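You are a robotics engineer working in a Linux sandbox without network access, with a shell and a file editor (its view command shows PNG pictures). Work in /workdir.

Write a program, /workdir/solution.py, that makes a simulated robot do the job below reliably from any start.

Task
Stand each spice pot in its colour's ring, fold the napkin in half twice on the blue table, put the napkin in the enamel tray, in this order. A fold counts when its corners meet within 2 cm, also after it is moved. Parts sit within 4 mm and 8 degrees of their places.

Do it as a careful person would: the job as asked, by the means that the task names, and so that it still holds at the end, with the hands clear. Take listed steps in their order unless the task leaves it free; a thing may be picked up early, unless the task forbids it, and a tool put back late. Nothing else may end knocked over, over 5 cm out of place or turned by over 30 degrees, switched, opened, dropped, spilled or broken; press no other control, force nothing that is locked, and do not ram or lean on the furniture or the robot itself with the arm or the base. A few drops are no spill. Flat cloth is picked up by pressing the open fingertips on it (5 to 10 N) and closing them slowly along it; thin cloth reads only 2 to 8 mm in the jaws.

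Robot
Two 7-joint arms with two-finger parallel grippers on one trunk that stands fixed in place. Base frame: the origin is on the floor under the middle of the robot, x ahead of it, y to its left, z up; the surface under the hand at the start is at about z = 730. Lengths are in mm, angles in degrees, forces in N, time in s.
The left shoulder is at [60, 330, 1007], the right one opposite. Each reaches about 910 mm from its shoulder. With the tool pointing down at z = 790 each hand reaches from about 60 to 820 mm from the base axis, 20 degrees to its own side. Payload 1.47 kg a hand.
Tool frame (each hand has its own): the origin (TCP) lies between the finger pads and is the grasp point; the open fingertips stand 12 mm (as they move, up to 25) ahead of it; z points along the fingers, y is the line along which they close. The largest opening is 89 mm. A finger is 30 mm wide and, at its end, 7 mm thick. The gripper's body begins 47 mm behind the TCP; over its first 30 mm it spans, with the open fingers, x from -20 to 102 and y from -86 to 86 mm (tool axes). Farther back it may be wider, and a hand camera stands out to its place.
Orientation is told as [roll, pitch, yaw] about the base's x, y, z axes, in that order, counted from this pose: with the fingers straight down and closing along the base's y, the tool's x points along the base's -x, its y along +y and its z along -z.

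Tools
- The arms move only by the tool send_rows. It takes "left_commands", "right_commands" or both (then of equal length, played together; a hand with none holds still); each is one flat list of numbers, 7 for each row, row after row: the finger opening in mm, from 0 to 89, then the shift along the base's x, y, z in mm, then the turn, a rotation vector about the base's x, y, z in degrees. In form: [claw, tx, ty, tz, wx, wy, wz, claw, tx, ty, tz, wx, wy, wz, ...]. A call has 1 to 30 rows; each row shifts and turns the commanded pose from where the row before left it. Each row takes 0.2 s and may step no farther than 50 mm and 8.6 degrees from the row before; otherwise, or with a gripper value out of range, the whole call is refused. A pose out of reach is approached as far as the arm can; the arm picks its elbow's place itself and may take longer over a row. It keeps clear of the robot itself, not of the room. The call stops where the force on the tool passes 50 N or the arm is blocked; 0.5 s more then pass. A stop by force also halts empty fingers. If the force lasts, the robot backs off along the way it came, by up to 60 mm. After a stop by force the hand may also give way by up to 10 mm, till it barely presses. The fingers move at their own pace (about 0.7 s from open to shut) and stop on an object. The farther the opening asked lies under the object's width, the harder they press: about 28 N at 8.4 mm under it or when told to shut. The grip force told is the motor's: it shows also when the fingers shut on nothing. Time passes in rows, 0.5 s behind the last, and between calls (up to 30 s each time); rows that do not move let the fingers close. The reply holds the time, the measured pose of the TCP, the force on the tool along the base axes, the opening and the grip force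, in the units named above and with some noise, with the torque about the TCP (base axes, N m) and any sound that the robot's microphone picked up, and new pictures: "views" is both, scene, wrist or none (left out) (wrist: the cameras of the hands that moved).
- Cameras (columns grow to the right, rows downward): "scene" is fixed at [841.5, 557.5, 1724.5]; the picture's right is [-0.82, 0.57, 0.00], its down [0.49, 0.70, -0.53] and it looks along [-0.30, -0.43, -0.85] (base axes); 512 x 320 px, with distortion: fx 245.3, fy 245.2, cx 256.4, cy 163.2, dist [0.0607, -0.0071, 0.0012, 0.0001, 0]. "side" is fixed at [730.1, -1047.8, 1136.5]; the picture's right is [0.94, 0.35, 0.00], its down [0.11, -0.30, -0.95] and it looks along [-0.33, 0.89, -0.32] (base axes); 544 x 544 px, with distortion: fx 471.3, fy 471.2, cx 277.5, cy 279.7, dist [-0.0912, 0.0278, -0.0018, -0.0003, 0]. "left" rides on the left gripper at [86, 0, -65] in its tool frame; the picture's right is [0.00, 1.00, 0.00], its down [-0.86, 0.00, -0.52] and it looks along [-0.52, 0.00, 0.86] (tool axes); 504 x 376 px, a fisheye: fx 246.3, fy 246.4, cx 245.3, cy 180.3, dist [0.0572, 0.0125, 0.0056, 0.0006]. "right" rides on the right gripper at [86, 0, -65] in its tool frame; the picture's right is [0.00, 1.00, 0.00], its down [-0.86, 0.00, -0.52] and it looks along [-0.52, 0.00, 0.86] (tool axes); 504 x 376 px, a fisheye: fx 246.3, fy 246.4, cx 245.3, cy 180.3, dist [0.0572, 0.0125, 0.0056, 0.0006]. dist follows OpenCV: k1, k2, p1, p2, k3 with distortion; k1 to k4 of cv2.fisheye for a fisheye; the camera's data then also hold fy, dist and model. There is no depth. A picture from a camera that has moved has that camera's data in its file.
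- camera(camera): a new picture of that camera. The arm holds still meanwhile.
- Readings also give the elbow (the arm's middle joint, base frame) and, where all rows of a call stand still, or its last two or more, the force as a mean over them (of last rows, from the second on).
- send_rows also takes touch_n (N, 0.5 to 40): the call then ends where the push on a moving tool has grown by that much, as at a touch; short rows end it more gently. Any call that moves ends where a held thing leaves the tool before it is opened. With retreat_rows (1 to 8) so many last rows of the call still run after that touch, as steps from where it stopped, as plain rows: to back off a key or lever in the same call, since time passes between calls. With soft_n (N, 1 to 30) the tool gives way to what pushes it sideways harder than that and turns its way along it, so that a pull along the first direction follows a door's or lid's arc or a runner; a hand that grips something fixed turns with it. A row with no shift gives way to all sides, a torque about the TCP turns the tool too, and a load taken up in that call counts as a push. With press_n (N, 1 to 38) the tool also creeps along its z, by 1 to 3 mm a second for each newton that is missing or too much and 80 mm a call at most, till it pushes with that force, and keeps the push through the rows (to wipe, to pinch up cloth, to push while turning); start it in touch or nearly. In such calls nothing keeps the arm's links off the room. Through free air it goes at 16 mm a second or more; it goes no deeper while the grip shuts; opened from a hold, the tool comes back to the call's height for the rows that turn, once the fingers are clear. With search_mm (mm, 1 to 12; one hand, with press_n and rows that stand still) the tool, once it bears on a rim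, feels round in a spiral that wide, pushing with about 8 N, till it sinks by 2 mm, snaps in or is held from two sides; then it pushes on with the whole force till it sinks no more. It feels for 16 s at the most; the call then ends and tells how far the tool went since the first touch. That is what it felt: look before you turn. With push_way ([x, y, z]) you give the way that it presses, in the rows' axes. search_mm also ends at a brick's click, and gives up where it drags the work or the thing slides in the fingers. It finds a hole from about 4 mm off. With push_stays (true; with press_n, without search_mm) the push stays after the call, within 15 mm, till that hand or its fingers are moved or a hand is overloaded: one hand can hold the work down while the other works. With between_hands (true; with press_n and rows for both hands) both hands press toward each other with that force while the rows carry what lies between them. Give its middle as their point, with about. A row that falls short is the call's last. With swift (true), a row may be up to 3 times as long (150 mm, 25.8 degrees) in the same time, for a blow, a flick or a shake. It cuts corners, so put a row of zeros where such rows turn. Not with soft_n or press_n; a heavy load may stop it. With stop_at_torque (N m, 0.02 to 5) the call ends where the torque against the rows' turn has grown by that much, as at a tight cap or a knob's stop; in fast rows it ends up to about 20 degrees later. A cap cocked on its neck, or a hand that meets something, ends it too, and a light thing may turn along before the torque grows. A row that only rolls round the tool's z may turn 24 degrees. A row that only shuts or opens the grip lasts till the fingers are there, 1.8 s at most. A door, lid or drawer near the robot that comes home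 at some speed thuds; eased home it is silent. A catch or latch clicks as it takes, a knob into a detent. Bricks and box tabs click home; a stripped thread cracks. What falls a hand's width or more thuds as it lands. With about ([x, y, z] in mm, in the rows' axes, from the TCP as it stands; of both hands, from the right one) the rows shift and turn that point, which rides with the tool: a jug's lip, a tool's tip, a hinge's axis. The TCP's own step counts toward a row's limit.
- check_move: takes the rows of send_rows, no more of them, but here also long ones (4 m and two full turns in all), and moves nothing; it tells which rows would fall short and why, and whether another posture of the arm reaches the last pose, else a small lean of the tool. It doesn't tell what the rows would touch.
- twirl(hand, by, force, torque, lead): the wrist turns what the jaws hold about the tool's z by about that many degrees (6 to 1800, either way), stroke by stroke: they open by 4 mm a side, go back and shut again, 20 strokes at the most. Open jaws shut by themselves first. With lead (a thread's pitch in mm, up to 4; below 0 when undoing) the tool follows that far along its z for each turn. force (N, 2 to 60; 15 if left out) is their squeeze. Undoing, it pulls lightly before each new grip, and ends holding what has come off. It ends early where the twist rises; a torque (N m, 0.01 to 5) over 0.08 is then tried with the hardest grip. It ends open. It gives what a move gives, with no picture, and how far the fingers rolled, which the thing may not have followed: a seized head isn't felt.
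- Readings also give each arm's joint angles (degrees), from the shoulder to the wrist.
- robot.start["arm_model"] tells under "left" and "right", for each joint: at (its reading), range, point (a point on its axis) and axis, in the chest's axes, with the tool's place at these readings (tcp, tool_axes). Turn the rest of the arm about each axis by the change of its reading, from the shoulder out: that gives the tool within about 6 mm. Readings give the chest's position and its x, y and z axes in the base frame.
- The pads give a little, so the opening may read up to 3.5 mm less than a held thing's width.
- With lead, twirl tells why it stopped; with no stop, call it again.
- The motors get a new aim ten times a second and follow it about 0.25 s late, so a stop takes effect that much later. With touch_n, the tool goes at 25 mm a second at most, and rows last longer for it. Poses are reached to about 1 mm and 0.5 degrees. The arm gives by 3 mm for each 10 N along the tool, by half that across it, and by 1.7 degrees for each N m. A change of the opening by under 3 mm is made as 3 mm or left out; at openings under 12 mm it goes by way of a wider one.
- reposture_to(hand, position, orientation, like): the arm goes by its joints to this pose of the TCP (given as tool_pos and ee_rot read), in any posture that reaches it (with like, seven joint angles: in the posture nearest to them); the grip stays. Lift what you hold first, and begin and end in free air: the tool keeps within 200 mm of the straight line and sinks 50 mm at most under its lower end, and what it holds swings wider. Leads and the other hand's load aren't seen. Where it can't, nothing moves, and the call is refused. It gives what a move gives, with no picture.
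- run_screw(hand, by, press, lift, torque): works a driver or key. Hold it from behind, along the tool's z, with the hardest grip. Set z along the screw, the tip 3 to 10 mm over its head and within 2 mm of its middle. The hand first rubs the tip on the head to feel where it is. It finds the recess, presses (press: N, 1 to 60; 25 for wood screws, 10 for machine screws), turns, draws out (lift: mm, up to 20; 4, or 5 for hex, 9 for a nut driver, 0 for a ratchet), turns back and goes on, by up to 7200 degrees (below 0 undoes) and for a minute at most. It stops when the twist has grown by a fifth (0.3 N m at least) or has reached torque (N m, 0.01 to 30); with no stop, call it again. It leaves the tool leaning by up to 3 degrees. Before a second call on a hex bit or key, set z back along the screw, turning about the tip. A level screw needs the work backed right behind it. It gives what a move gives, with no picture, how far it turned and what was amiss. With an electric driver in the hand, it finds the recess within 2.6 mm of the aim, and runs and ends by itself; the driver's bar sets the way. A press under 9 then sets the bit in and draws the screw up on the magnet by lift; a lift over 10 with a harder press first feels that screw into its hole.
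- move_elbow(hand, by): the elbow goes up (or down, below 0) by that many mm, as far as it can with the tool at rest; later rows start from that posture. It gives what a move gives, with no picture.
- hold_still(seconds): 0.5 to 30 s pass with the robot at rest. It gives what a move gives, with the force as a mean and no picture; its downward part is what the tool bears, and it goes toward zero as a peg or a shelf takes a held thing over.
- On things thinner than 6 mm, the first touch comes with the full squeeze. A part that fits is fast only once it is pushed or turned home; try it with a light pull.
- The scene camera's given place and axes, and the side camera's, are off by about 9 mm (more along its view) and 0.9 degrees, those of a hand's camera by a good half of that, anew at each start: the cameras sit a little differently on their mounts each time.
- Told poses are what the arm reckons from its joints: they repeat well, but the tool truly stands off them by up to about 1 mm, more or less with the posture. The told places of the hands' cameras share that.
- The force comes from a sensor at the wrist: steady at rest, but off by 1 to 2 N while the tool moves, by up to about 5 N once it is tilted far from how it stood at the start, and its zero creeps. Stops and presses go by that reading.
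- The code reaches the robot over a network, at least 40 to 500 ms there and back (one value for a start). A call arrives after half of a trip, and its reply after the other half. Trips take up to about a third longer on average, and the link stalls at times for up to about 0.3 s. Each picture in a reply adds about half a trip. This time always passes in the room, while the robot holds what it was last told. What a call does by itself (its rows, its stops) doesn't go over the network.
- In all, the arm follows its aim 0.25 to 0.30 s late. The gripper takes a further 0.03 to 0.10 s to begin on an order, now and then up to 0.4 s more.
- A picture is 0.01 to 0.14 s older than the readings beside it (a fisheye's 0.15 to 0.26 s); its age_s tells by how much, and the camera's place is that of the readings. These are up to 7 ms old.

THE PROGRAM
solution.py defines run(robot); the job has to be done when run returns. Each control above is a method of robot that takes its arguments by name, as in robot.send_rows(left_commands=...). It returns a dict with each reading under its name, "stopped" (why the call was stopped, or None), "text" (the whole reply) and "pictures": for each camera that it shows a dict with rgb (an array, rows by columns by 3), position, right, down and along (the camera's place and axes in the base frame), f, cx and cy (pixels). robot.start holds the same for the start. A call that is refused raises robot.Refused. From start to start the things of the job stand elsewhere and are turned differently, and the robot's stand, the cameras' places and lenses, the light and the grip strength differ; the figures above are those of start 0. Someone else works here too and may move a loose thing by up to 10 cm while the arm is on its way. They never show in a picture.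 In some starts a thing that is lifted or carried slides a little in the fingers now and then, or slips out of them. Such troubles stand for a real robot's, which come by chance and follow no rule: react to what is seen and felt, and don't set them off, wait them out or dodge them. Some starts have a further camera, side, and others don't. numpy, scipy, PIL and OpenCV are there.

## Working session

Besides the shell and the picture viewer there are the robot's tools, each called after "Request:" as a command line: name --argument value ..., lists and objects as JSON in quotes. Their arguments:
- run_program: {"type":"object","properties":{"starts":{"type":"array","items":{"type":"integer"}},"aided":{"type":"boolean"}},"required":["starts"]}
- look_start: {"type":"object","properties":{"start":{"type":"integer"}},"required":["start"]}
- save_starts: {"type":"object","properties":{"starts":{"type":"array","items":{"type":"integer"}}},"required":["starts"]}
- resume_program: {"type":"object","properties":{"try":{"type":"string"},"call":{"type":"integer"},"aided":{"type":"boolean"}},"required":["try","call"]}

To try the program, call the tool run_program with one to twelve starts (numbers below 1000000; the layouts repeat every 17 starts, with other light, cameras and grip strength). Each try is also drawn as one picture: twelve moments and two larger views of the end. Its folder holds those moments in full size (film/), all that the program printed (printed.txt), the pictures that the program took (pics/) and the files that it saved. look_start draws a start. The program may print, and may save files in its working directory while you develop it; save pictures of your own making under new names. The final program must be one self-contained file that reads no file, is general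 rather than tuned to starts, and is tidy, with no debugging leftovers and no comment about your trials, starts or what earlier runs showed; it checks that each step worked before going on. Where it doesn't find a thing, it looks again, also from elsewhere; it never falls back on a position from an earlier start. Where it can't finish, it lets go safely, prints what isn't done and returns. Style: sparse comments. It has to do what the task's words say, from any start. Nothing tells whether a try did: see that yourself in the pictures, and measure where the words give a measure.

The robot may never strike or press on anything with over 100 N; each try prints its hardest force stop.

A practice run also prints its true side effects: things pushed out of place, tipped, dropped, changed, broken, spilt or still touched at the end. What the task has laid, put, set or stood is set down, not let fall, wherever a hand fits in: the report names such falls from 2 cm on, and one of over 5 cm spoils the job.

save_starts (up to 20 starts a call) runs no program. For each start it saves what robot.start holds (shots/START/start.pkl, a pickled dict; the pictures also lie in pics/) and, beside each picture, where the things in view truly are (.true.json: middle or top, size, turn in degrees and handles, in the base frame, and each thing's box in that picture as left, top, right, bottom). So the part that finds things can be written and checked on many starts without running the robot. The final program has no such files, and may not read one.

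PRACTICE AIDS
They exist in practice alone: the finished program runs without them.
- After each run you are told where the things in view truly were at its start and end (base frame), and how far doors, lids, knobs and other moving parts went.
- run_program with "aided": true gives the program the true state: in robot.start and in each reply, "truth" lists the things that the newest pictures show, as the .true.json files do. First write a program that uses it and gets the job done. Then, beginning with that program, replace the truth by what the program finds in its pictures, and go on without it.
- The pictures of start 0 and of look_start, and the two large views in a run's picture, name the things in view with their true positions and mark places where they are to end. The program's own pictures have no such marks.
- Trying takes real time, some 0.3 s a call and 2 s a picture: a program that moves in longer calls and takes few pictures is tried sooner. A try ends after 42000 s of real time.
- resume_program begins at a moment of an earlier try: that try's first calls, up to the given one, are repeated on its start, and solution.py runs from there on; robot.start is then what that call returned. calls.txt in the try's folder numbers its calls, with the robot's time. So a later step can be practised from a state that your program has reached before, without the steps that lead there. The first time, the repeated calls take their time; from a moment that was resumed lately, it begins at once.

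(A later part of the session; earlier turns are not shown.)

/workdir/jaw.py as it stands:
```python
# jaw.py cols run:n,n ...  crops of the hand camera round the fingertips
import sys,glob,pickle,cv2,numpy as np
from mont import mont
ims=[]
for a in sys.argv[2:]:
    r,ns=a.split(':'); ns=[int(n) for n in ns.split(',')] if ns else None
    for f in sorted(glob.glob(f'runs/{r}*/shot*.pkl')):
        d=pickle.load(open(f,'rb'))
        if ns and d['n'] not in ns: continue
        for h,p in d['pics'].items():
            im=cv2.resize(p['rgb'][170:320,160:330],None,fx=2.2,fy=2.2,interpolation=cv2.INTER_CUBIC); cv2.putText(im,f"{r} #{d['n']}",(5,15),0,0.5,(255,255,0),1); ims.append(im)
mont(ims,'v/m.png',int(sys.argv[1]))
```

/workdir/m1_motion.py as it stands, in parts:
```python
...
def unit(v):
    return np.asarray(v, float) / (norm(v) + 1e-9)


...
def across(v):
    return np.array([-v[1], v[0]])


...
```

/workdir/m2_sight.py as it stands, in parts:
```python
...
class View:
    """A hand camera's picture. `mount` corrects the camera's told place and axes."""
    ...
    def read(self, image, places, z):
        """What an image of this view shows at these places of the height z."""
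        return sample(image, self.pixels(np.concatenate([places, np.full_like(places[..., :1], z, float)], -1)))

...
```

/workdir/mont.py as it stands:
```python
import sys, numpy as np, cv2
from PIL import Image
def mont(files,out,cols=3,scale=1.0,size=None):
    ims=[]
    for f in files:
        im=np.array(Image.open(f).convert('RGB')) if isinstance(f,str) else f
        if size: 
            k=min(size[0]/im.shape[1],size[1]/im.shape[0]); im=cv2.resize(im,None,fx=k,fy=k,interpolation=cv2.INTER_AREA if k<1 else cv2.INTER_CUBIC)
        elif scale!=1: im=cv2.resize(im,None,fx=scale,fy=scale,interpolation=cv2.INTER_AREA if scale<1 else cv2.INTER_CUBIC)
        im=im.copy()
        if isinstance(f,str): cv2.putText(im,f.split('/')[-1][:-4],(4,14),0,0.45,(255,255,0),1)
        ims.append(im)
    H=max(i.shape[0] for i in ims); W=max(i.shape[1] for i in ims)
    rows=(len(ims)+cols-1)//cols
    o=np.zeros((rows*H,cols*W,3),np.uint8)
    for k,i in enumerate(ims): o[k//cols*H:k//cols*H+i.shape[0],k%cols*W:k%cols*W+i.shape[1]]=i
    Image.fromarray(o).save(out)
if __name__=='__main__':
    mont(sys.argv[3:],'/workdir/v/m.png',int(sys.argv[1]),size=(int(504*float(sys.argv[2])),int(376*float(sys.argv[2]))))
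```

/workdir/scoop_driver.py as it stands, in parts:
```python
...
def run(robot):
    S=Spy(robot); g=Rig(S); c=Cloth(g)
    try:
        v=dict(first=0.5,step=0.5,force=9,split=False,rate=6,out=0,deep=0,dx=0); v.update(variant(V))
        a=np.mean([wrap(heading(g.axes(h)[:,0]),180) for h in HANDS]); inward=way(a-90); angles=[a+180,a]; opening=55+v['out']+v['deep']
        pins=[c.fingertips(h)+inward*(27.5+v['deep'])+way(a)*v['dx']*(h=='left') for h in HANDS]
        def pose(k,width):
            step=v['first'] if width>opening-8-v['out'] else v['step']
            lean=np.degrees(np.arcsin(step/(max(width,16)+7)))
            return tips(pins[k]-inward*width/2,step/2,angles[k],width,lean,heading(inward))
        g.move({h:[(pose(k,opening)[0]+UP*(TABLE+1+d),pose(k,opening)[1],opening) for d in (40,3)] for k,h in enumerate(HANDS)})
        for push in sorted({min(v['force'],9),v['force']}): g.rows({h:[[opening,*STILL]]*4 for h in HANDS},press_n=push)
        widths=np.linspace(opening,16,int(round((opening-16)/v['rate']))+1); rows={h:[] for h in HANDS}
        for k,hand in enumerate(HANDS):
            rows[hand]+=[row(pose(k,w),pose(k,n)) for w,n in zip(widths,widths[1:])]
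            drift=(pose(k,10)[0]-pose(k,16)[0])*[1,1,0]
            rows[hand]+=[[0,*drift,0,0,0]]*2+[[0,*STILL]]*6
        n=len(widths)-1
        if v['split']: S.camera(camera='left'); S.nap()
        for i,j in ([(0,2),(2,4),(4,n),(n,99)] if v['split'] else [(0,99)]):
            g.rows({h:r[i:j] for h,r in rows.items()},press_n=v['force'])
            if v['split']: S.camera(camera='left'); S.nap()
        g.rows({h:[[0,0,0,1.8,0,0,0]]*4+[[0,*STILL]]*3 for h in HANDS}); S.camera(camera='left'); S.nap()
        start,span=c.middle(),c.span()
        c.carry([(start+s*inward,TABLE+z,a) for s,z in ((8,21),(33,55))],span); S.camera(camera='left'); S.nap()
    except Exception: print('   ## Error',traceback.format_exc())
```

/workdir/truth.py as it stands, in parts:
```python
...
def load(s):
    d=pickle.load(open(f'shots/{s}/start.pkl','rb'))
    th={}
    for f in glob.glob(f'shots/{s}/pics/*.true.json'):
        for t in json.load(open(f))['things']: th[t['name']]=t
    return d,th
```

```bash
cd /workdir; cut -c1-200 runs/130*/log.txt runs/131*/log.txt; python3 jaw.py 5 130: 131:
```

```text
   ## variant {}
1 send  6s t334  |l [435 261 824] y81 F[ 7 -1  0] gap54.0 g0 T[ 80 370  50] |r [287 257 827] y99 F[-6  2  0] gap54.0 g0 T[ -80 -300  150]
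     > right hand out of reach, approached as far as the arm can: row 13 (row 13: joint 7 at its end (1 is at the shoulder); short by 2.0 mm and 6.0 degrees)
2 send press_n=9 2s t336  |l [436 261 809] y81 F[ 6 -2 -1] gap54.0 g0 T[160 240 130] |r [287 257 812] y99 F[-6  2  1] gap54.0 g0 T[-100 -360  210]
3 send press_n=9 5s t340  |l [433 236 779] y81 F[0 0 0] gap0.0 g20 T[60  0  0] |r [292 230 782] y98 F[0 0 0] gap0.0 g23 T[-20  20   0]
4 send  3s t343  |l [434 236 787] y81 F[0 0 0] gap0.0 g21 T[40 20  0] |r [292 230 790] y98 F[0 0 0] gap0.0 g23 T[-40  20 -10]
5 camera {'camera': 'left'}
   NAP  #5 [[445, 278, 732], [452, 259, 731], [453, -70, 734], [449, -64, 731]] 0.52 748.0 d [20, 329, 7, 342, 348, 323]
6 send  7s t347  |l [435 202 811] y-178 F[0 0 0] gap0.0 g20 T[50 10  0] |r [294 197 811] y2 F[0 0 0] gap0.0 g22 T[-20  10 -10]
   ## Error Traceback (most recent call last):
  File "solution.py", line 29, in run
    c.carry([(start+s*inward,TABLE+z,a) for s,z in ((8,21),(33,55))],span); S.camera(camera='left'); S.nap()
    ~~~~~~~^^^^^^^^^^^^^^^^^^^^^^^^^^^^^^^^^^^^^^^^^^^^^^^^^^^^^^^^^^^^^^^
  File "lib", line 1156, in carry
  File "lib", line 78, in need
spy.Trouble: the napkin slipped from the fingers

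   ## variant {'split': True}
1 send  4s t334  |l [436 261 824] y81 F[ 6 -2 -1] gap54.0 g0 T[120 310 100] |r [287 257 828] y99 F[-6  2  0] gap54.0 g0 T[-100 -350  190]
     > right hand out of reach, approached as far as the arm can: row 13 (row 13: joint 7 at its end (1 is at the shoulder); short by 2.0 mm and 6.0 degrees)
2 send press_n=9 2s t336  |l [436 262 809] y81 F[ 6 -2  0] gap54.0 g0 T[160 350 100] |r [287 257 812] y99 F[-6  2  0] gap54.0 g0 T[ -80 -320  200]
3 camera {'camera': 'left'}
   NAP  #3 [[445, 278, 732], [452, 259, 731], [453, -70, 734], [449, -64, 731]] 0.52 748.0 d [20, 329, 7, 342, 348, 323]
4 send press_n=9 3s t339  |l [433 255 803] y81 F[0 0 0] gap41.5 g0 T[ 70  20 -10] |r [292 250 808] y98 F[0 0 0] gap41.5 g0 T[-20 -10   0]
5 camera {'camera': 'left'}
   NAP  #5 [[445, 278, 732], [452, 259, 731], [453, -70, 734], [449, -64, 731]] 0.52 748.0 d [20, 329, 7, 342, 348, 323]
6 send press_n=9 3s t341  |l [433 249 804] y81 F[0 0 0] gap29.3 g0 T[30 10  0] |r [292 243 809] y98 F[0 0 0] gap28.3 g0 T[-50 -10 -20]
7 camera {'camera': 'left'}
   NAP  #7 [[445, 278, 732], [452, 259, 731], [453, -70, 734], [449, -64, 731]] 0.52 748.0 d [20, 329, 7, 342, 348, 323]
8 send press_n=9 3s t343  |l [433 242 804] y81 F[0 0 0] gap15.6 g0 T[40 40  0] |r [292 236 810] y98 F[0 0 0] gap16.3 g0 T[-50  50 -10]
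9 camera {'camera': 'left'}
   NAP  #9 [[445, 278, 732], [452, 259, 731], [453, -70, 734], [449, -64, 731]] 0.52 748.0 d [20, 329, 7, 342, 348, 323]
10 send press_n=9 4s t346  |l [434 236 782] y81 F[0 0 0] gap0.0 g23 T[ 70  40 -10] |r [293 230 786] y98 F[0 0 0] gap0.0 g22 T[-10 -20   0]
11 camera {'camera': 'left'}
   NAP  #11 [[445, 278, 732], [452, 259, 731], [453, -70, 734], [449, -64, 731]] 0.52 748.0 d [20, 329, 7, 342, 348, 323]
12 send  4s t350  |l [434 236 789] y81 F[0 0 0] gap0.0 g23 T[ 40  30 -10] |r [292 230 794] y98 F[ 0  0 -1] gap0.0 g22 T[ 0 10  0]
13 camera {'camera': 'left'}
   NAP  #13 [[445, 278, 732], [452, 259, 731], [453, -70, 734], [449, -64, 731]] 0.52 748.0 d [20, 329, 7, 342, 348, 323]
14 send  5s t354  |l [434 202 810] y-178 F[0 0 0] gap0.0 g23 T[50 90 10] |r [293 196 810] y2 F[0 0 0] gap0.0 g22 T[-10  10 -10]
   ## Error Traceback (most recent call last):
  File "solution.py", line 29, in run
    c.carry([(start+s*inward,TABLE+z,a) for s,z in ((8,21),(33,55))],span); S.camera(camera='left'); S.nap()
    ~~~~~~~^^^^^^^^^^^^^^^^^^^^^^^^^^^^^^^^^^^^^^^^^^^^^^^^^^^^^^^^^^^^^^^
  File "lib", line 1156, in carry
  File "lib", line 78, in need
spy.Trouble: the napkin slipped from the fingers
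```

View /workdir/v/m.png

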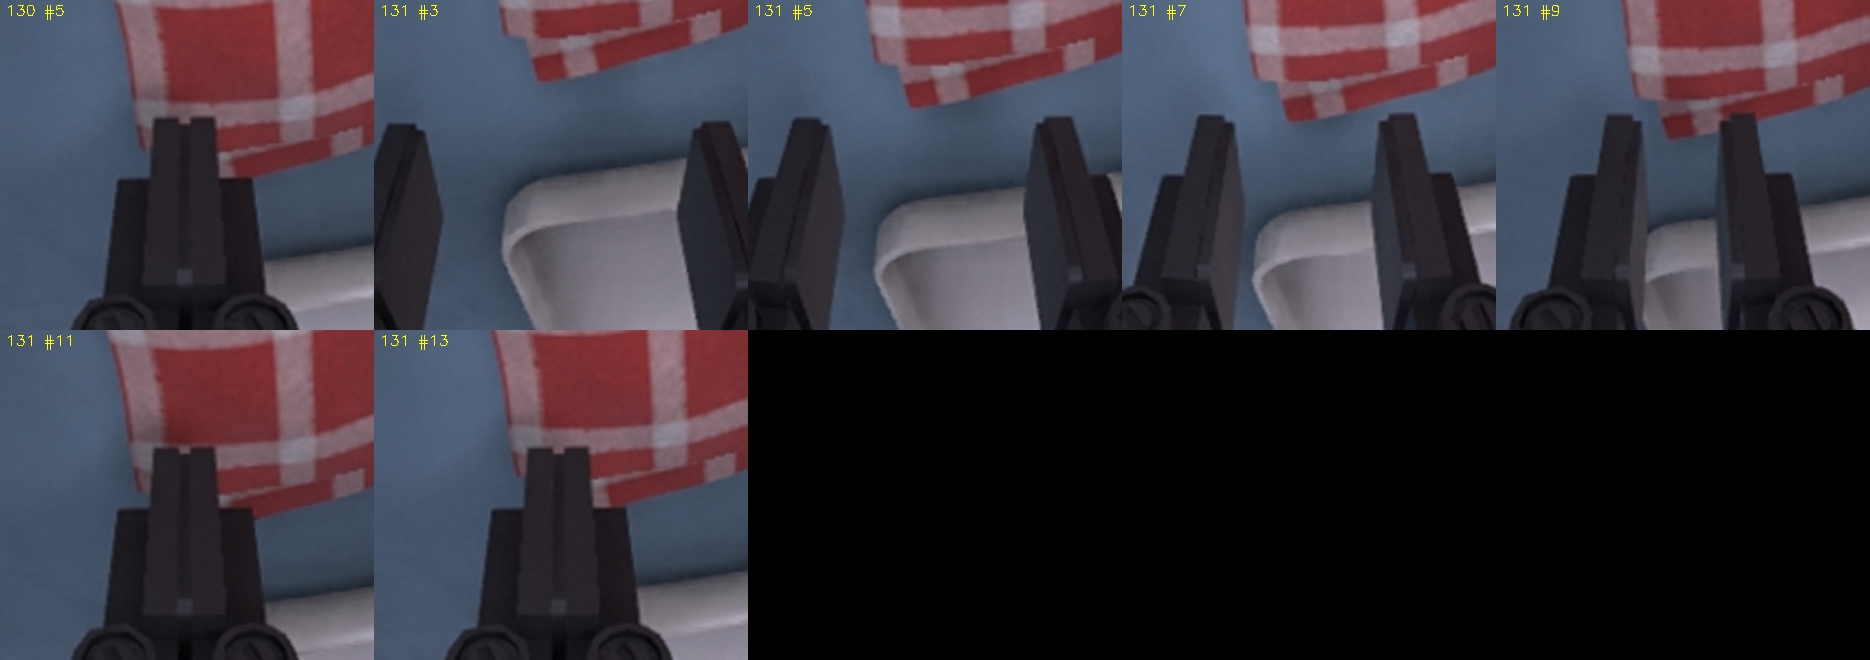

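```bash
cd /workdir && sed -i 's/angles=\[a+180,a\]/angles=[a,a+180]/' scoop_driver.py && cp scoop_driver.py solution.py; echo 0 > q.txt
```

```text
(no output)
```

Request:
resume_program --try "129_start751" --call 149 --aided true

```text
start 751: the program ran to its end; ended at 345 s after 7 calls; force stops 0; side effects: napkin is still touched; picture: runs/132_start751/film.png
truly, at the start (base frame, mm): spice stand middle [390.0, -183.0, 743.0], turned 6.0 degrees; salt pot middle [488.0, -391.0, 758.0], turned -141.0 degrees; pepper pot middle [768.0, -523.0, 758.0], turned 43.0 degrees; chilli pot middle [565.0, -371.0, 758.0], turned 77.0 degrees; turmeric pot middle [519.0, -450.0, 758.0], turned -23.0 degrees; coriander pot middle [756.0, -445.0, 758.0], turned 155.0 degrees; cumin pot middle [599.0, -298.0, 758.0], turned 87.0 degrees; ginger pot middle [693.0, -508.0, 758.0], turned -118.0 degrees; cloves pot middle [334.0, -470.0, 758.0], turned 138.0 degrees; napkin middle [630.0, 366.0, 749.0], its own corners [[510.0, 392.0, 735.0], [613.0, 211.0, 735.0], [750.0, 311.0, 735.0], [644.0, 505.0, 735.0]], 40% lying open; blue table top [640.0, 45.0, 730.0], turned -90.0 degrees; linen tray top [632.0, 366.0, 734.0], turned -53.0 degrees
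truly, at the end (base frame, mm): spice stand middle [390.0, -183.0, 743.0], turned 6.0 degrees; salt pot middle [488.0, -391.0, 758.0], turned -141.0 degrees; pepper pot middle [768.0, -523.0, 758.0], turned 43.0 degrees; chilli pot middle [565.0, -371.0, 758.0], turned 77.0 degrees; turmeric pot middle [519.0, -450.0, 758.0], turned -23.0 degrees; coriander pot middle [756.0, -445.0, 758.0], turned 155.0 degrees; cumin pot middle [599.0, -298.0, 758.0], turned 87.0 degrees; ginger pot middle [693.0, -508.0, 758.0], turned -118.0 degrees; cloves pot middle [334.0, -470.0, 758.0], turned 138.0 degrees; napkin middle [367.0, 96.0, 740.0], its own corners [[413.0, 277.0, 731.0], [447.0, 205.0, 801.0], [453.0, -61.0, 734.0], [450.0, -54.0, 731.0]], 46% lying open; blue table top [640.0, 45.0, 730.0], turned -90.0 degrees; linen tray top [350.0, 436.0, 734.0], turned -180.0 degrees; enamel tray middle [350.0, 436.0, 742.0], turned -180.0 degrees; yellow t-shirt middle [730.0, 53.0, 763.0], its own corners (two of the hem, then the upper outer ends) [[677.0, -26.0, 732.0], [657.0, 150.0, 735.0], [725.0, 120.0, 731.0], [733.0, 31.0, 731.0]], the middle of its top edge [747.0, 117.0, 732.0], 18% lying open
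```

Request:
resume_program --try "129_start751" --call 149 --aided true

```text
start 751: the program ran to its end; ended at 351 s after 15 calls; force stops 0; side effects: napkin is still touched; picture: runs/133_start751/film.png
truly, at the start (base frame, mm): spice stand middle [390.0, -183.0, 743.0], turned 6.0 degrees; salt pot middle [488.0, -391.0, 758.0], turned -141.0 degrees; pepper pot middle [768.0, -523.0, 758.0], turned 43.0 degrees; chilli pot middle [565.0, -371.0, 758.0], turned 77.0 degrees; turmeric pot middle [519.0, -450.0, 758.0], turned -23.0 degrees; coriander pot middle [756.0, -445.0, 758.0], turned 155.0 degrees; cumin pot middle [599.0, -298.0, 758.0], turned 87.0 degrees; ginger pot middle [693.0, -508.0, 758.0], turned -118.0 degrees; cloves pot middle [334.0, -470.0, 758.0], turned 138.0 degrees; napkin middle [630.0, 366.0, 749.0], its own corners [[510.0, 392.0, 735.0], [613.0, 211.0, 735.0], [750.0, 311.0, 735.0], [644.0, 505.0, 735.0]], 40% lying open; blue table top [640.0, 45.0, 730.0], turned -90.0 degrees; linen tray top [632.0, 366.0, 734.0], turned -53.0 degrees
truly, at the end (base frame, mm): spice stand middle [390.0, -183.0, 743.0], turned 6.0 degrees; salt pot middle [488.0, -391.0, 758.0], turned -141.0 degrees; pepper pot middle [768.0, -523.0, 758.0], turned 43.0 degrees; chilli pot middle [565.0, -371.0, 758.0], turned 77.0 degrees; turmeric pot middle [519.0, -450.0, 758.0], turned -23.0 degrees; coriander pot middle [756.0, -445.0, 758.0], turned 155.0 degrees; cumin pot middle [599.0, -298.0, 758.0], turned 87.0 degrees; ginger pot middle [693.0, -508.0, 758.0], turned -118.0 degrees; cloves pot middle [334.0, -470.0, 758.0], turned 138.0 degrees; napkin middle [367.0, 95.0, 740.0], its own corners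 [[411.0, 278.0, 731.0], [446.0, 204.0, 801.0], [453.0, -63.0, 734.0], [450.0, -56.0, 731.0]], 47% lying open; blue table top [640.0, 45.0, 730.0], turned -90.0 degrees; linen tray top [350.0, 436.0, 734.0], turned -180.0 degrees; enamel tray middle [350.0, 436.0, 742.0], turned -180.0 degrees; yellow t-shirt middle [730.0, 53.0, 763.0], its own corners (two of the hem, then the upper outer ends) [[677.0, -26.0, 732.0], [657.0, 150.0, 735.0], [725.0, 120.0, 731.0], [733.0, 31.0, 731.0]], the middle of its top edge [747.0, 117.0, 732.0], 18% lying open
```

```bash
cd /workdir; cut -c1-170 runs/132*/log.txt runs/133*/log.txt | grep -v camera; python3 jaw.py 5 132: 133:
```

```text
   ## variant {}
1 send  3s t332  |l [433 262 757] y-178 F[0 0 0] gap54.7 g0 T[20 10  0] |r [292 257 759] y2 F[0 0 0] gap54.7 g0 T[0 0 0]
2 send press_n=9 7s t334  |l [434 260 752] y-178 F[-2 -2  9] gap55.9 g2 T[-180  100  -30] |r [292 258 753] y2 F[-1 -2  9] gap55.7 g3 T[-350  -40  -40]
3 send press_n=9 23s t338  |l [435 238 756] y-177 F[-2  2  9] gap2.9 g10 T[ 60  90 -40] |r [294 234 757] y2 F[2 2 9] gap3.1 g28 T[ -10 -150   10]
4 send  19s t340  |l [434 237 760] y-177 F[-1  0  0] gap1.7 g8 T[50 40  0] |r [292 231 757] y2 F[1 0 2] gap3.1 g28 T[-60  10   0]
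   NAP  #5 [[442, 270, 731], [446, 238, 751], [453, -60, 734], [450, -54, 731]] 0.49 752.0 d [37, 298, 7, 324, 330, 292]
6 send  20s t344  |l [435 205 810] y-178 F[-1  0  0] gap1.7 g7 T[50 30  0] |r [293 198 809] y2 F[2 0 0] gap3.1 g28 T[-60  40 -10]
   NAP  #7 [[413, 277, 731], [447, 205, 801], [453, -61, 734], [450, -54, 731]] 0.46 804.0 d [106, 274, 8, 333, 340, 268]
   ## variant {'split': True}
1 send  3s t332  |l [433 262 757] y-178 F[0 0 0] gap54.7 g0 T[20 10  0] |r [292 257 759] y2 F[0 0 0] gap54.7 g0 T[0 0 0]
2 send press_n=9 8s t334  |l [434 260 752] y-178 F[-2 -2  9] gap55.9 g2 T[-180  100  -30] |r [292 258 753] y2 F[-1 -2  9] gap55.7 g3 T[-350  -40  -40]
   NAP  #3 [[445, 278, 732], [451, 259, 734], [453, -70, 734], [449, -64, 731]] 0.52 748.0 d [20, 329, 7, 342, 348, 323]
4 send press_n=9 8s t336  |l [434 256 754] y-177 F[0 1 6] gap42.7 g1 T[-30  60 -10] |r [292 252 755] y2 F[0 1 7] gap42.7 g1 T[-80  10 -10]
   NAP  #5 [[445, 276, 732], [452, 263, 734], [454, -67, 734], [450, -60, 731]] 0.52 748.0 d [14, 330, 8, 336, 343, 323]
6 send press_n=9 9s t339  |l [434 250 755] y-178 F[0 2 9] gap28.8 g2 T[130 100 -40] |r [293 246 756] y2 F[1 1 7] gap29.3 g1 T[-50 -30 -10]
   NAP  #7 [[443, 263, 733], [449, 263, 737], [454, -64, 734], [451, -57, 731]] 0.51 748.0 d [7, 327, 8, 320, 327, 320]
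8 send press_n=9 17s t341  |l [435 244 755] y-177 F[-1  2  8] gap17.3 g2 T[ 50  70 -20] |r [294 241 757] y2 F[1 2 9] gap16.1 g1 T[ -20 -100   20]
   NAP  #9 [[439, 251, 731], [448, 251, 746], [454, -64, 734], [451, -57, 731]] 0.5 748.0 d [17, 315, 8, 308, 315, 308]
10 send press_n=9 28s t345  |l [435 237 756] y-178 F[-2  2  9] gap2.4 g9 T[ 30 120 -30] |r [294 234 757] y2 F[2 2 8] gap3.1 g28 T[ -20 -140   30]
   NAP  #11 [[435, 247, 731], [446, 237, 747], [453, -63, 734], [450, -56, 731]] 0.48 752.0 d [21, 300, 8, 303, 310, 293]
12 send  18s t348  |l [434 237 761] y-178 F[-1  0  0] gap1.7 g7 T[60 50  0] |r [292 231 757] y2 F[1 0 1] gap3.1 g28 T[-30   0   0]
   NAP  #13 [[440, 270, 731], [445, 237, 752], [453, -63, 734], [450, -56, 731]] 0.49 753.0 d [39, 300, 8, 326, 333, 293]
14 send  12s t350  |l [435 204 810] y-178 F[-1  0  0] gap1.7 g7 T[ 60  70 -10] |r [294 198 809] y2 F[ 1  0 -1] gap3.1 g28 T[-40  10   0]
   NAP  #15 [[411, 278, 731], [446, 204, 801], [453, -63, 734], [450, -56, 731]] 0.47 805.0 d [107, 275, 8, 336, 343, 269]
```

View /workdir/v/m.png

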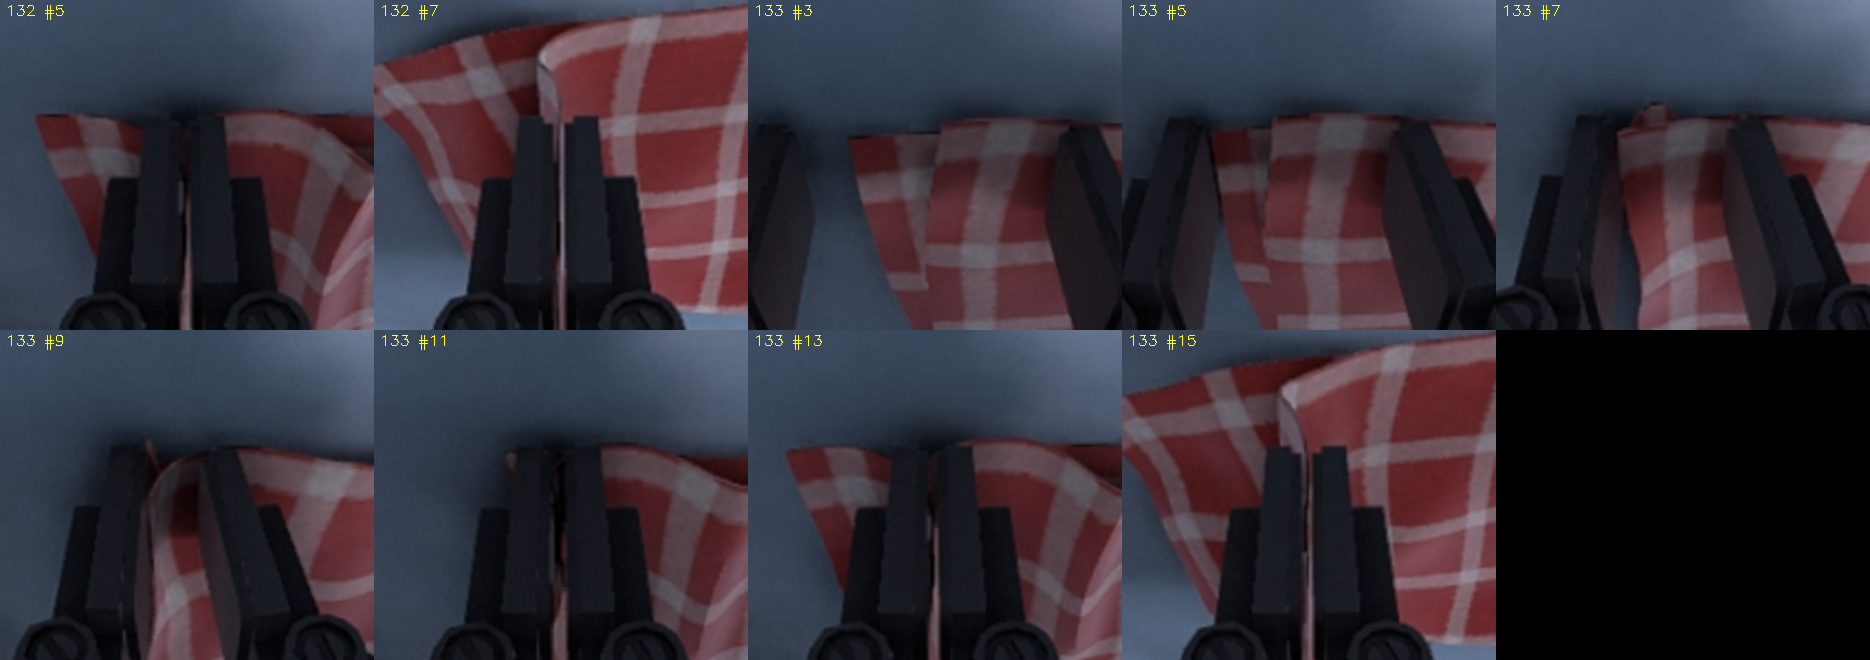

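```bash
cd /workdir && echo "[{'step':-0.6},{'dx':-7},{'deep':7},{'first':1.65,'step':1.65}]" > vs.txt; echo 0 > q.txt; python3 jaw.py 5 122: 123:10,11,12 124: 125: 126:11,12 127:11,12
```

```text
(no output)
```

View /workdir/v/m.png

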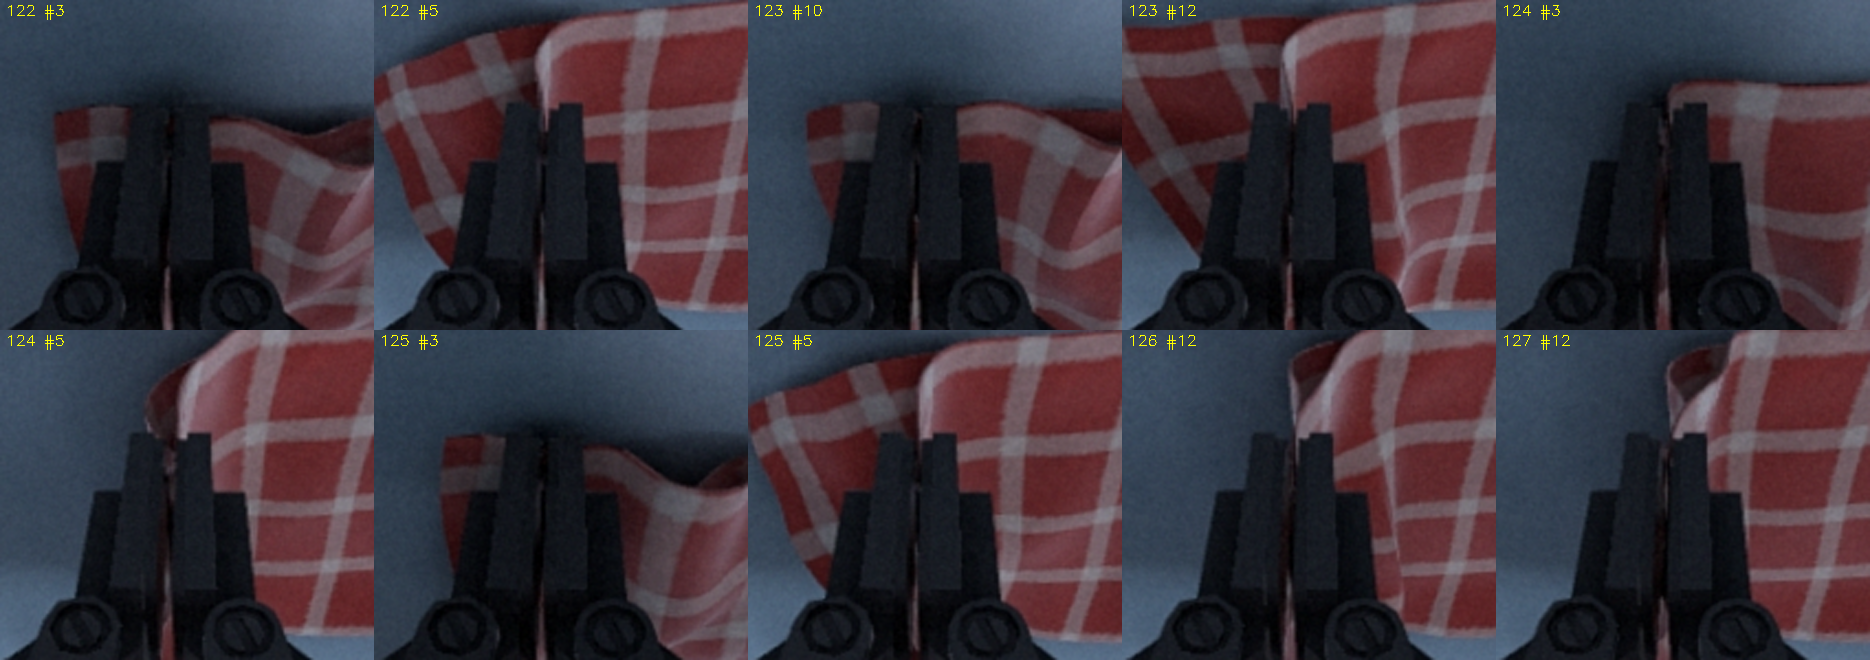

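Request:
resume_program --try "129_start751" --call 149 --aided true

```text
start 751: the program ran to its end; ended at 346 s after 7 calls; force stops 0; side effects: napkin is still touched; picture: runs/134_start751/film.png
truly, at the start (base frame, mm): spice stand middle [390.0, -183.0, 743.0], turned 6.0 degrees; salt pot middle [488.0, -391.0, 758.0], turned -141.0 degrees; pepper pot middle [768.0, -523.0, 758.0], turned 43.0 degrees; chilli pot middle [565.0, -371.0, 758.0], turned 77.0 degrees; turmeric pot middle [519.0, -450.0, 758.0], turned -23.0 degrees; coriander pot middle [756.0, -445.0, 758.0], turned 155.0 degrees; cumin pot middle [599.0, -298.0, 758.0], turned 87.0 degrees; ginger pot middle [693.0, -508.0, 758.0], turned -118.0 degrees; cloves pot middle [334.0, -470.0, 758.0], turned 138.0 degrees; napkin middle [630.0, 366.0, 749.0], its own corners [[510.0, 392.0, 735.0], [613.0, 211.0, 735.0], [750.0, 311.0, 735.0], [644.0, 505.0, 735.0]], 40% lying open; blue table top [640.0, 45.0, 730.0], turned -90.0 degrees; linen tray top [632.0, 366.0, 734.0], turned -53.0 degrees
truly, at the end (base frame, mm): spice stand middle [390.0, -183.0, 743.0], turned 6.0 degrees; salt pot middle [488.0, -391.0, 758.0], turned -141.0 degrees; pepper pot middle [768.0, -523.0, 758.0], turned 43.0 degrees; chilli pot middle [565.0, -371.0, 758.0], turned 77.0 degrees; turmeric pot middle [519.0, -450.0, 758.0], turned -23.0 degrees; coriander pot middle [756.0, -445.0, 758.0], turned 155.0 degrees; cumin pot middle [599.0, -298.0, 758.0], turned 87.0 degrees; ginger pot middle [693.0, -508.0, 758.0], turned -118.0 degrees; cloves pot middle [334.0, -470.0, 758.0], turned 138.0 degrees; napkin middle [369.0, 96.0, 740.0], its own corners [[422.0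, 278.0, 747.0], [448.0, 205.0, 798.0], [456.0, -62.0, 734.0], [452.0, -55.0, 731.0]], 46% lying open; blue table top [640.0, 45.0, 730.0], turned -90.0 degrees; linen tray top [350.0, 436.0, 734.0], turned -180.0 degrees; enamel tray middle [350.0, 436.0, 742.0], turned -180.0 degrees; yellow t-shirt middle [730.0, 53.0, 763.0], its own corners (two of the hem, then the upper outer ends) [[677.0, -26.0, 732.0], [657.0, 150.0, 735.0], [725.0, 120.0, 731.0], [733.0, 31.0, 731.0]], the middle of its top edge [747.0, 117.0, 732.0], 18% lying open
```

Request:
resume_program --try "129_start751" --call 149 --aided true

```text
start 751: the program ran to its end; ended at 345 s after 7 calls; force stops 0; side effects: napkin is still touched; picture: runs/135_start751/film.png
truly, at the start (base frame, mm): spice stand middle [390.0, -183.0, 743.0], turned 6.0 degrees; salt pot middle [488.0, -391.0, 758.0], turned -141.0 degrees; pepper pot middle [768.0, -523.0, 758.0], turned 43.0 degrees; chilli pot middle [565.0, -371.0, 758.0], turned 77.0 degrees; turmeric pot middle [519.0, -450.0, 758.0], turned -23.0 degrees; coriander pot middle [756.0, -445.0, 758.0], turned 155.0 degrees; cumin pot middle [599.0, -298.0, 758.0], turned 87.0 degrees; ginger pot middle [693.0, -508.0, 758.0], turned -118.0 degrees; cloves pot middle [334.0, -470.0, 758.0], turned 138.0 degrees; napkin middle [630.0, 366.0, 749.0], its own corners [[510.0, 392.0, 735.0], [613.0, 211.0, 735.0], [750.0, 311.0, 735.0], [644.0, 505.0, 735.0]], 40% lying open; blue table top [640.0, 45.0, 730.0], turned -90.0 degrees; linen tray top [632.0, 366.0, 734.0], turned -53.0 degrees
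truly, at the end (base frame, mm): spice stand middle [390.0, -183.0, 743.0], turned 6.0 degrees; salt pot middle [488.0, -391.0, 758.0], turned -141.0 degrees; pepper pot middle [768.0, -523.0, 758.0], turned 43.0 degrees; chilli pot middle [565.0, -371.0, 758.0], turned 77.0 degrees; turmeric pot middle [519.0, -450.0, 758.0], turned -23.0 degrees; coriander pot middle [756.0, -445.0, 758.0], turned 155.0 degrees; cumin pot middle [599.0, -298.0, 758.0], turned 87.0 degrees; ginger pot middle [693.0, -508.0, 758.0], turned -118.0 degrees; cloves pot middle [334.0, -470.0, 758.0], turned 138.0 degrees; napkin middle [370.0, 99.0, 741.0], its own corners [[416.0, 281.0, 734.0], [438.0, 204.0, 805.0], [460.0, -52.0, 732.0], [449.0, -53.0, 731.0]], 46% lying open; blue table top [640.0, 45.0, 730.0], turned -90.0 degrees; linen tray top [350.0, 436.0, 734.0], turned -180.0 degrees; enamel tray middle [350.0, 436.0, 742.0], turned -180.0 degrees; yellow t-shirt middle [730.0, 53.0, 763.0], its own corners (two of the hem, then the upper outer ends) [[677.0, -26.0, 732.0], [657.0, 150.0, 735.0], [725.0, 120.0, 731.0], [733.0, 31.0, 731.0]], the middle of its top edge [747.0, 117.0, 732.0], 18% lying open
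```

Request:
resume_program --try "129_start751" --call 149 --aided true

```text
start 751: the program ran to its end; ended at 345 s after 7 calls; force stops 0; side effects: napkin is still touched; picture: runs/136_start751/film.png
truly, at the start (base frame, mm): spice stand middle [390.0, -183.0, 743.0], turned 6.0 degrees; salt pot middle [488.0, -391.0, 758.0], turned -141.0 degrees; pepper pot middle [768.0, -523.0, 758.0], turned 43.0 degrees; chilli pot middle [565.0, -371.0, 758.0], turned 77.0 degrees; turmeric pot middle [519.0, -450.0, 758.0], turned -23.0 degrees; coriander pot middle [756.0, -445.0, 758.0], turned 155.0 degrees; cumin pot middle [599.0, -298.0, 758.0], turned 87.0 degrees; ginger pot middle [693.0, -508.0, 758.0], turned -118.0 degrees; cloves pot middle [334.0, -470.0, 758.0], turned 138.0 degrees; napkin middle [630.0, 366.0, 749.0], its own corners [[510.0, 392.0, 735.0], [613.0, 211.0, 735.0], [750.0, 311.0, 735.0], [644.0, 505.0, 735.0]], 40% lying open; blue table top [640.0, 45.0, 730.0], turned -90.0 degrees; linen tray top [632.0, 366.0, 734.0], turned -53.0 degrees
truly, at the end (base frame, mm): spice stand middle [390.0, -183.0, 743.0], turned 6.0 degrees; salt pot middle [488.0, -391.0, 758.0], turned -141.0 degrees; pepper pot middle [768.0, -523.0, 758.0], turned 43.0 degrees; chilli pot middle [565.0, -371.0, 758.0], turned 77.0 degrees; turmeric pot middle [519.0, -450.0, 758.0], turned -23.0 degrees; coriander pot middle [756.0, -445.0, 758.0], turned 155.0 degrees; cumin pot middle [599.0, -298.0, 758.0], turned 87.0 degrees; ginger pot middle [693.0, -508.0, 758.0], turned -118.0 degrees; cloves pot middle [334.0, -470.0, 758.0], turned 138.0 degrees; napkin middle [370.0, 92.0, 743.0], its own corners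 [[446.0, 198.0, 786.0], [440.0, 197.0, 814.0], [456.0, -60.0, 734.0], [453.0, -53.0, 731.0]], 41% lying open; blue table top [640.0, 45.0, 730.0], turned -90.0 degrees; linen tray top [350.0, 436.0, 734.0], turned -180.0 degrees; enamel tray middle [350.0, 436.0, 742.0], turned -180.0 degrees; yellow t-shirt middle [730.0, 53.0, 763.0], its own corners (two of the hem, then the upper outer ends) [[677.0, -26.0, 732.0], [657.0, 150.0, 735.0], [725.0, 120.0, 731.0], [733.0, 31.0, 731.0]], the middle of its top edge [747.0, 117.0, 732.0], 18% lying open
```

Request:
resume_program --try "129_start751" --call 149 --aided true

```text
start 751: the program ran to its end; ended at 345 s after 7 calls; force stops 0; side effects: napkin is still touched; picture: runs/137_start751/film.png
truly, at the start (base frame, mm): spice stand middle [390.0, -183.0, 743.0], turned 6.0 degrees; salt pot middle [488.0, -391.0, 758.0], turned -141.0 degrees; pepper pot middle [768.0, -523.0, 758.0], turned 43.0 degrees; chilli pot middle [565.0, -371.0, 758.0], turned 77.0 degrees; turmeric pot middle [519.0, -450.0, 758.0], turned -23.0 degrees; coriander pot middle [756.0, -445.0, 758.0], turned 155.0 degrees; cumin pot middle [599.0, -298.0, 758.0], turned 87.0 degrees; ginger pot middle [693.0, -508.0, 758.0], turned -118.0 degrees; cloves pot middle [334.0, -470.0, 758.0], turned 138.0 degrees; napkin middle [630.0, 366.0, 749.0], its own corners [[510.0, 392.0, 735.0], [613.0, 211.0, 735.0], [750.0, 311.0, 735.0], [644.0, 505.0, 735.0]], 40% lying open; blue table top [640.0, 45.0, 730.0], turned -90.0 degrees; linen tray top [632.0, 366.0, 734.0], turned -53.0 degrees
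truly, at the end (base frame, mm): spice stand middle [390.0, -183.0, 743.0], turned 6.0 degrees; salt pot middle [488.0, -391.0, 758.0], turned -141.0 degrees; pepper pot middle [768.0, -523.0, 758.0], turned 43.0 degrees; chilli pot middle [565.0, -371.0, 758.0], turned 77.0 degrees; turmeric pot middle [519.0, -450.0, 758.0], turned -23.0 degrees; coriander pot middle [756.0, -445.0, 758.0], turned 155.0 degrees; cumin pot middle [599.0, -298.0, 758.0], turned 87.0 degrees; ginger pot middle [693.0, -508.0, 758.0], turned -118.0 degrees; cloves pot middle [334.0, -470.0, 758.0], turned 138.0 degrees; napkin middle [368.0, 89.0, 742.0], its own corners [[441.0, 204.0, 782.0], [447.0, 204.0, 799.0], [450.0, -66.0, 734.0], [447.0, -60.0, 731.0]], 42% lying open; blue table top [640.0, 45.0, 730.0], turned -90.0 degrees; linen tray top [350.0, 436.0, 734.0], turned -180.0 degrees; enamel tray middle [350.0, 436.0, 742.0], turned -180.0 degrees; yellow t-shirt middle [730.0, 53.0, 763.0], its own corners (two of the hem, then the upper outer ends) [[677.0, -26.0, 732.0], [657.0, 150.0, 735.0], [725.0, 120.0, 731.0], [733.0, 31.0, 731.0]], the middle of its top edge [747.0, 117.0, 732.0], 18% lying open
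```

```bash
cd /workdir && cat > t40.py <<'E'
from spy import *
import pickle
for r,n in [(122,3),(123,10),(125,3),(132,5),(133,13),(134,5),(135,5),(124,3),(126,10),(127,10),(136,5),(137,5)]:
    for f in sorted(glob.glob(f'runs/{r}_*/shot*.pkl')):
        d=pickle.load(open(f,'rb'))
        if d['n']!=n: continue
        v=View(d['pics']['left'],np.zeros(6),2)
        tool=v.told@np.array([[0,1,0],[-0.857,0,-0.515],[-0.515,0,0.857]]); tcp=v.place-tool@CAMERA; tip=(tcp+tool[:,2]*25)[:2]
        back=-unit(tool[:2,0]); left=across(-back)
        out=[]
        for y in (12,15,18,21,24):
            t=v.read(v.tint,tip+np.array([[x,y] for x in range(-4,13)])@[back,left],TABLE+1); out.append(np.median(t[:,0]-t[:,1]))
        print(r,n,tcp.round(),np.round(out,2).tolist())
E
python3 t40.py
```

```text
122 3 [437. 172. 760.] [0.09000000357627869, 0.28999999165534973, 0.28999999165534973, 0.30000001192092896, 0.6200000047683716]
123 10 [437. 172. 759.] [0.10000000149011612, 0.25999999046325684, 0.30000001192092896, 0.36000001430511475, 0.7599999904632568]
125 3 [437. 172. 756.] [0.07999999821186066, 0.23000000417232513, 0.28999999165534973, 0.4699999988079071, 0.6899999976158142]
132 5 [433. 238. 760.] [0.6800000071525574, 0.6600000262260437, 0.4099999964237213, 0.4399999976158142, 0.5]
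133 13 [433. 238. 760.] [0.6499999761581421, 0.6499999761581421, 0.4099999964237213, 0.41999998688697815, 0.47999998927116394]
134 5 [433. 237. 760.] [0.7900000214576721, 0.8299999833106995, 0.41999998688697815, 0.4000000059604645, 0.5299999713897705]
135 5 [426. 238. 760.] [0.6100000143051147, 0.7099999785423279, 0.699999988079071, 0.47999998927116394, 0.38999998569488525]
124 3 [437. 171. 763.] [0.07999999821186066, 0.009999999776482582, -0.019999999552965164, -0.019999999552965164, -0.03999999910593033]
126 10 [437. 171. 762.] [0.10000000149011612, 0.019999999552965164, -0.029999999329447746, -0.029999999329447746, -0.029999999329447746]
127 10 [437. 170. 761.] [0.10000000149011612, 0.029999999329447746, -0.029999999329447746, -0.019999999552965164, -0.019999999552965164]
136 5 [433. 231. 760.] [0.05000000074505806, -0.009999999776482582, -0.0, 0.0, -0.0]
137 5 [433. 239. 759.] [0.009999999776482582, -0.019999999552965164, -0.019999999552965164, -0.009999999776482582, -0.009999999776482582]
```

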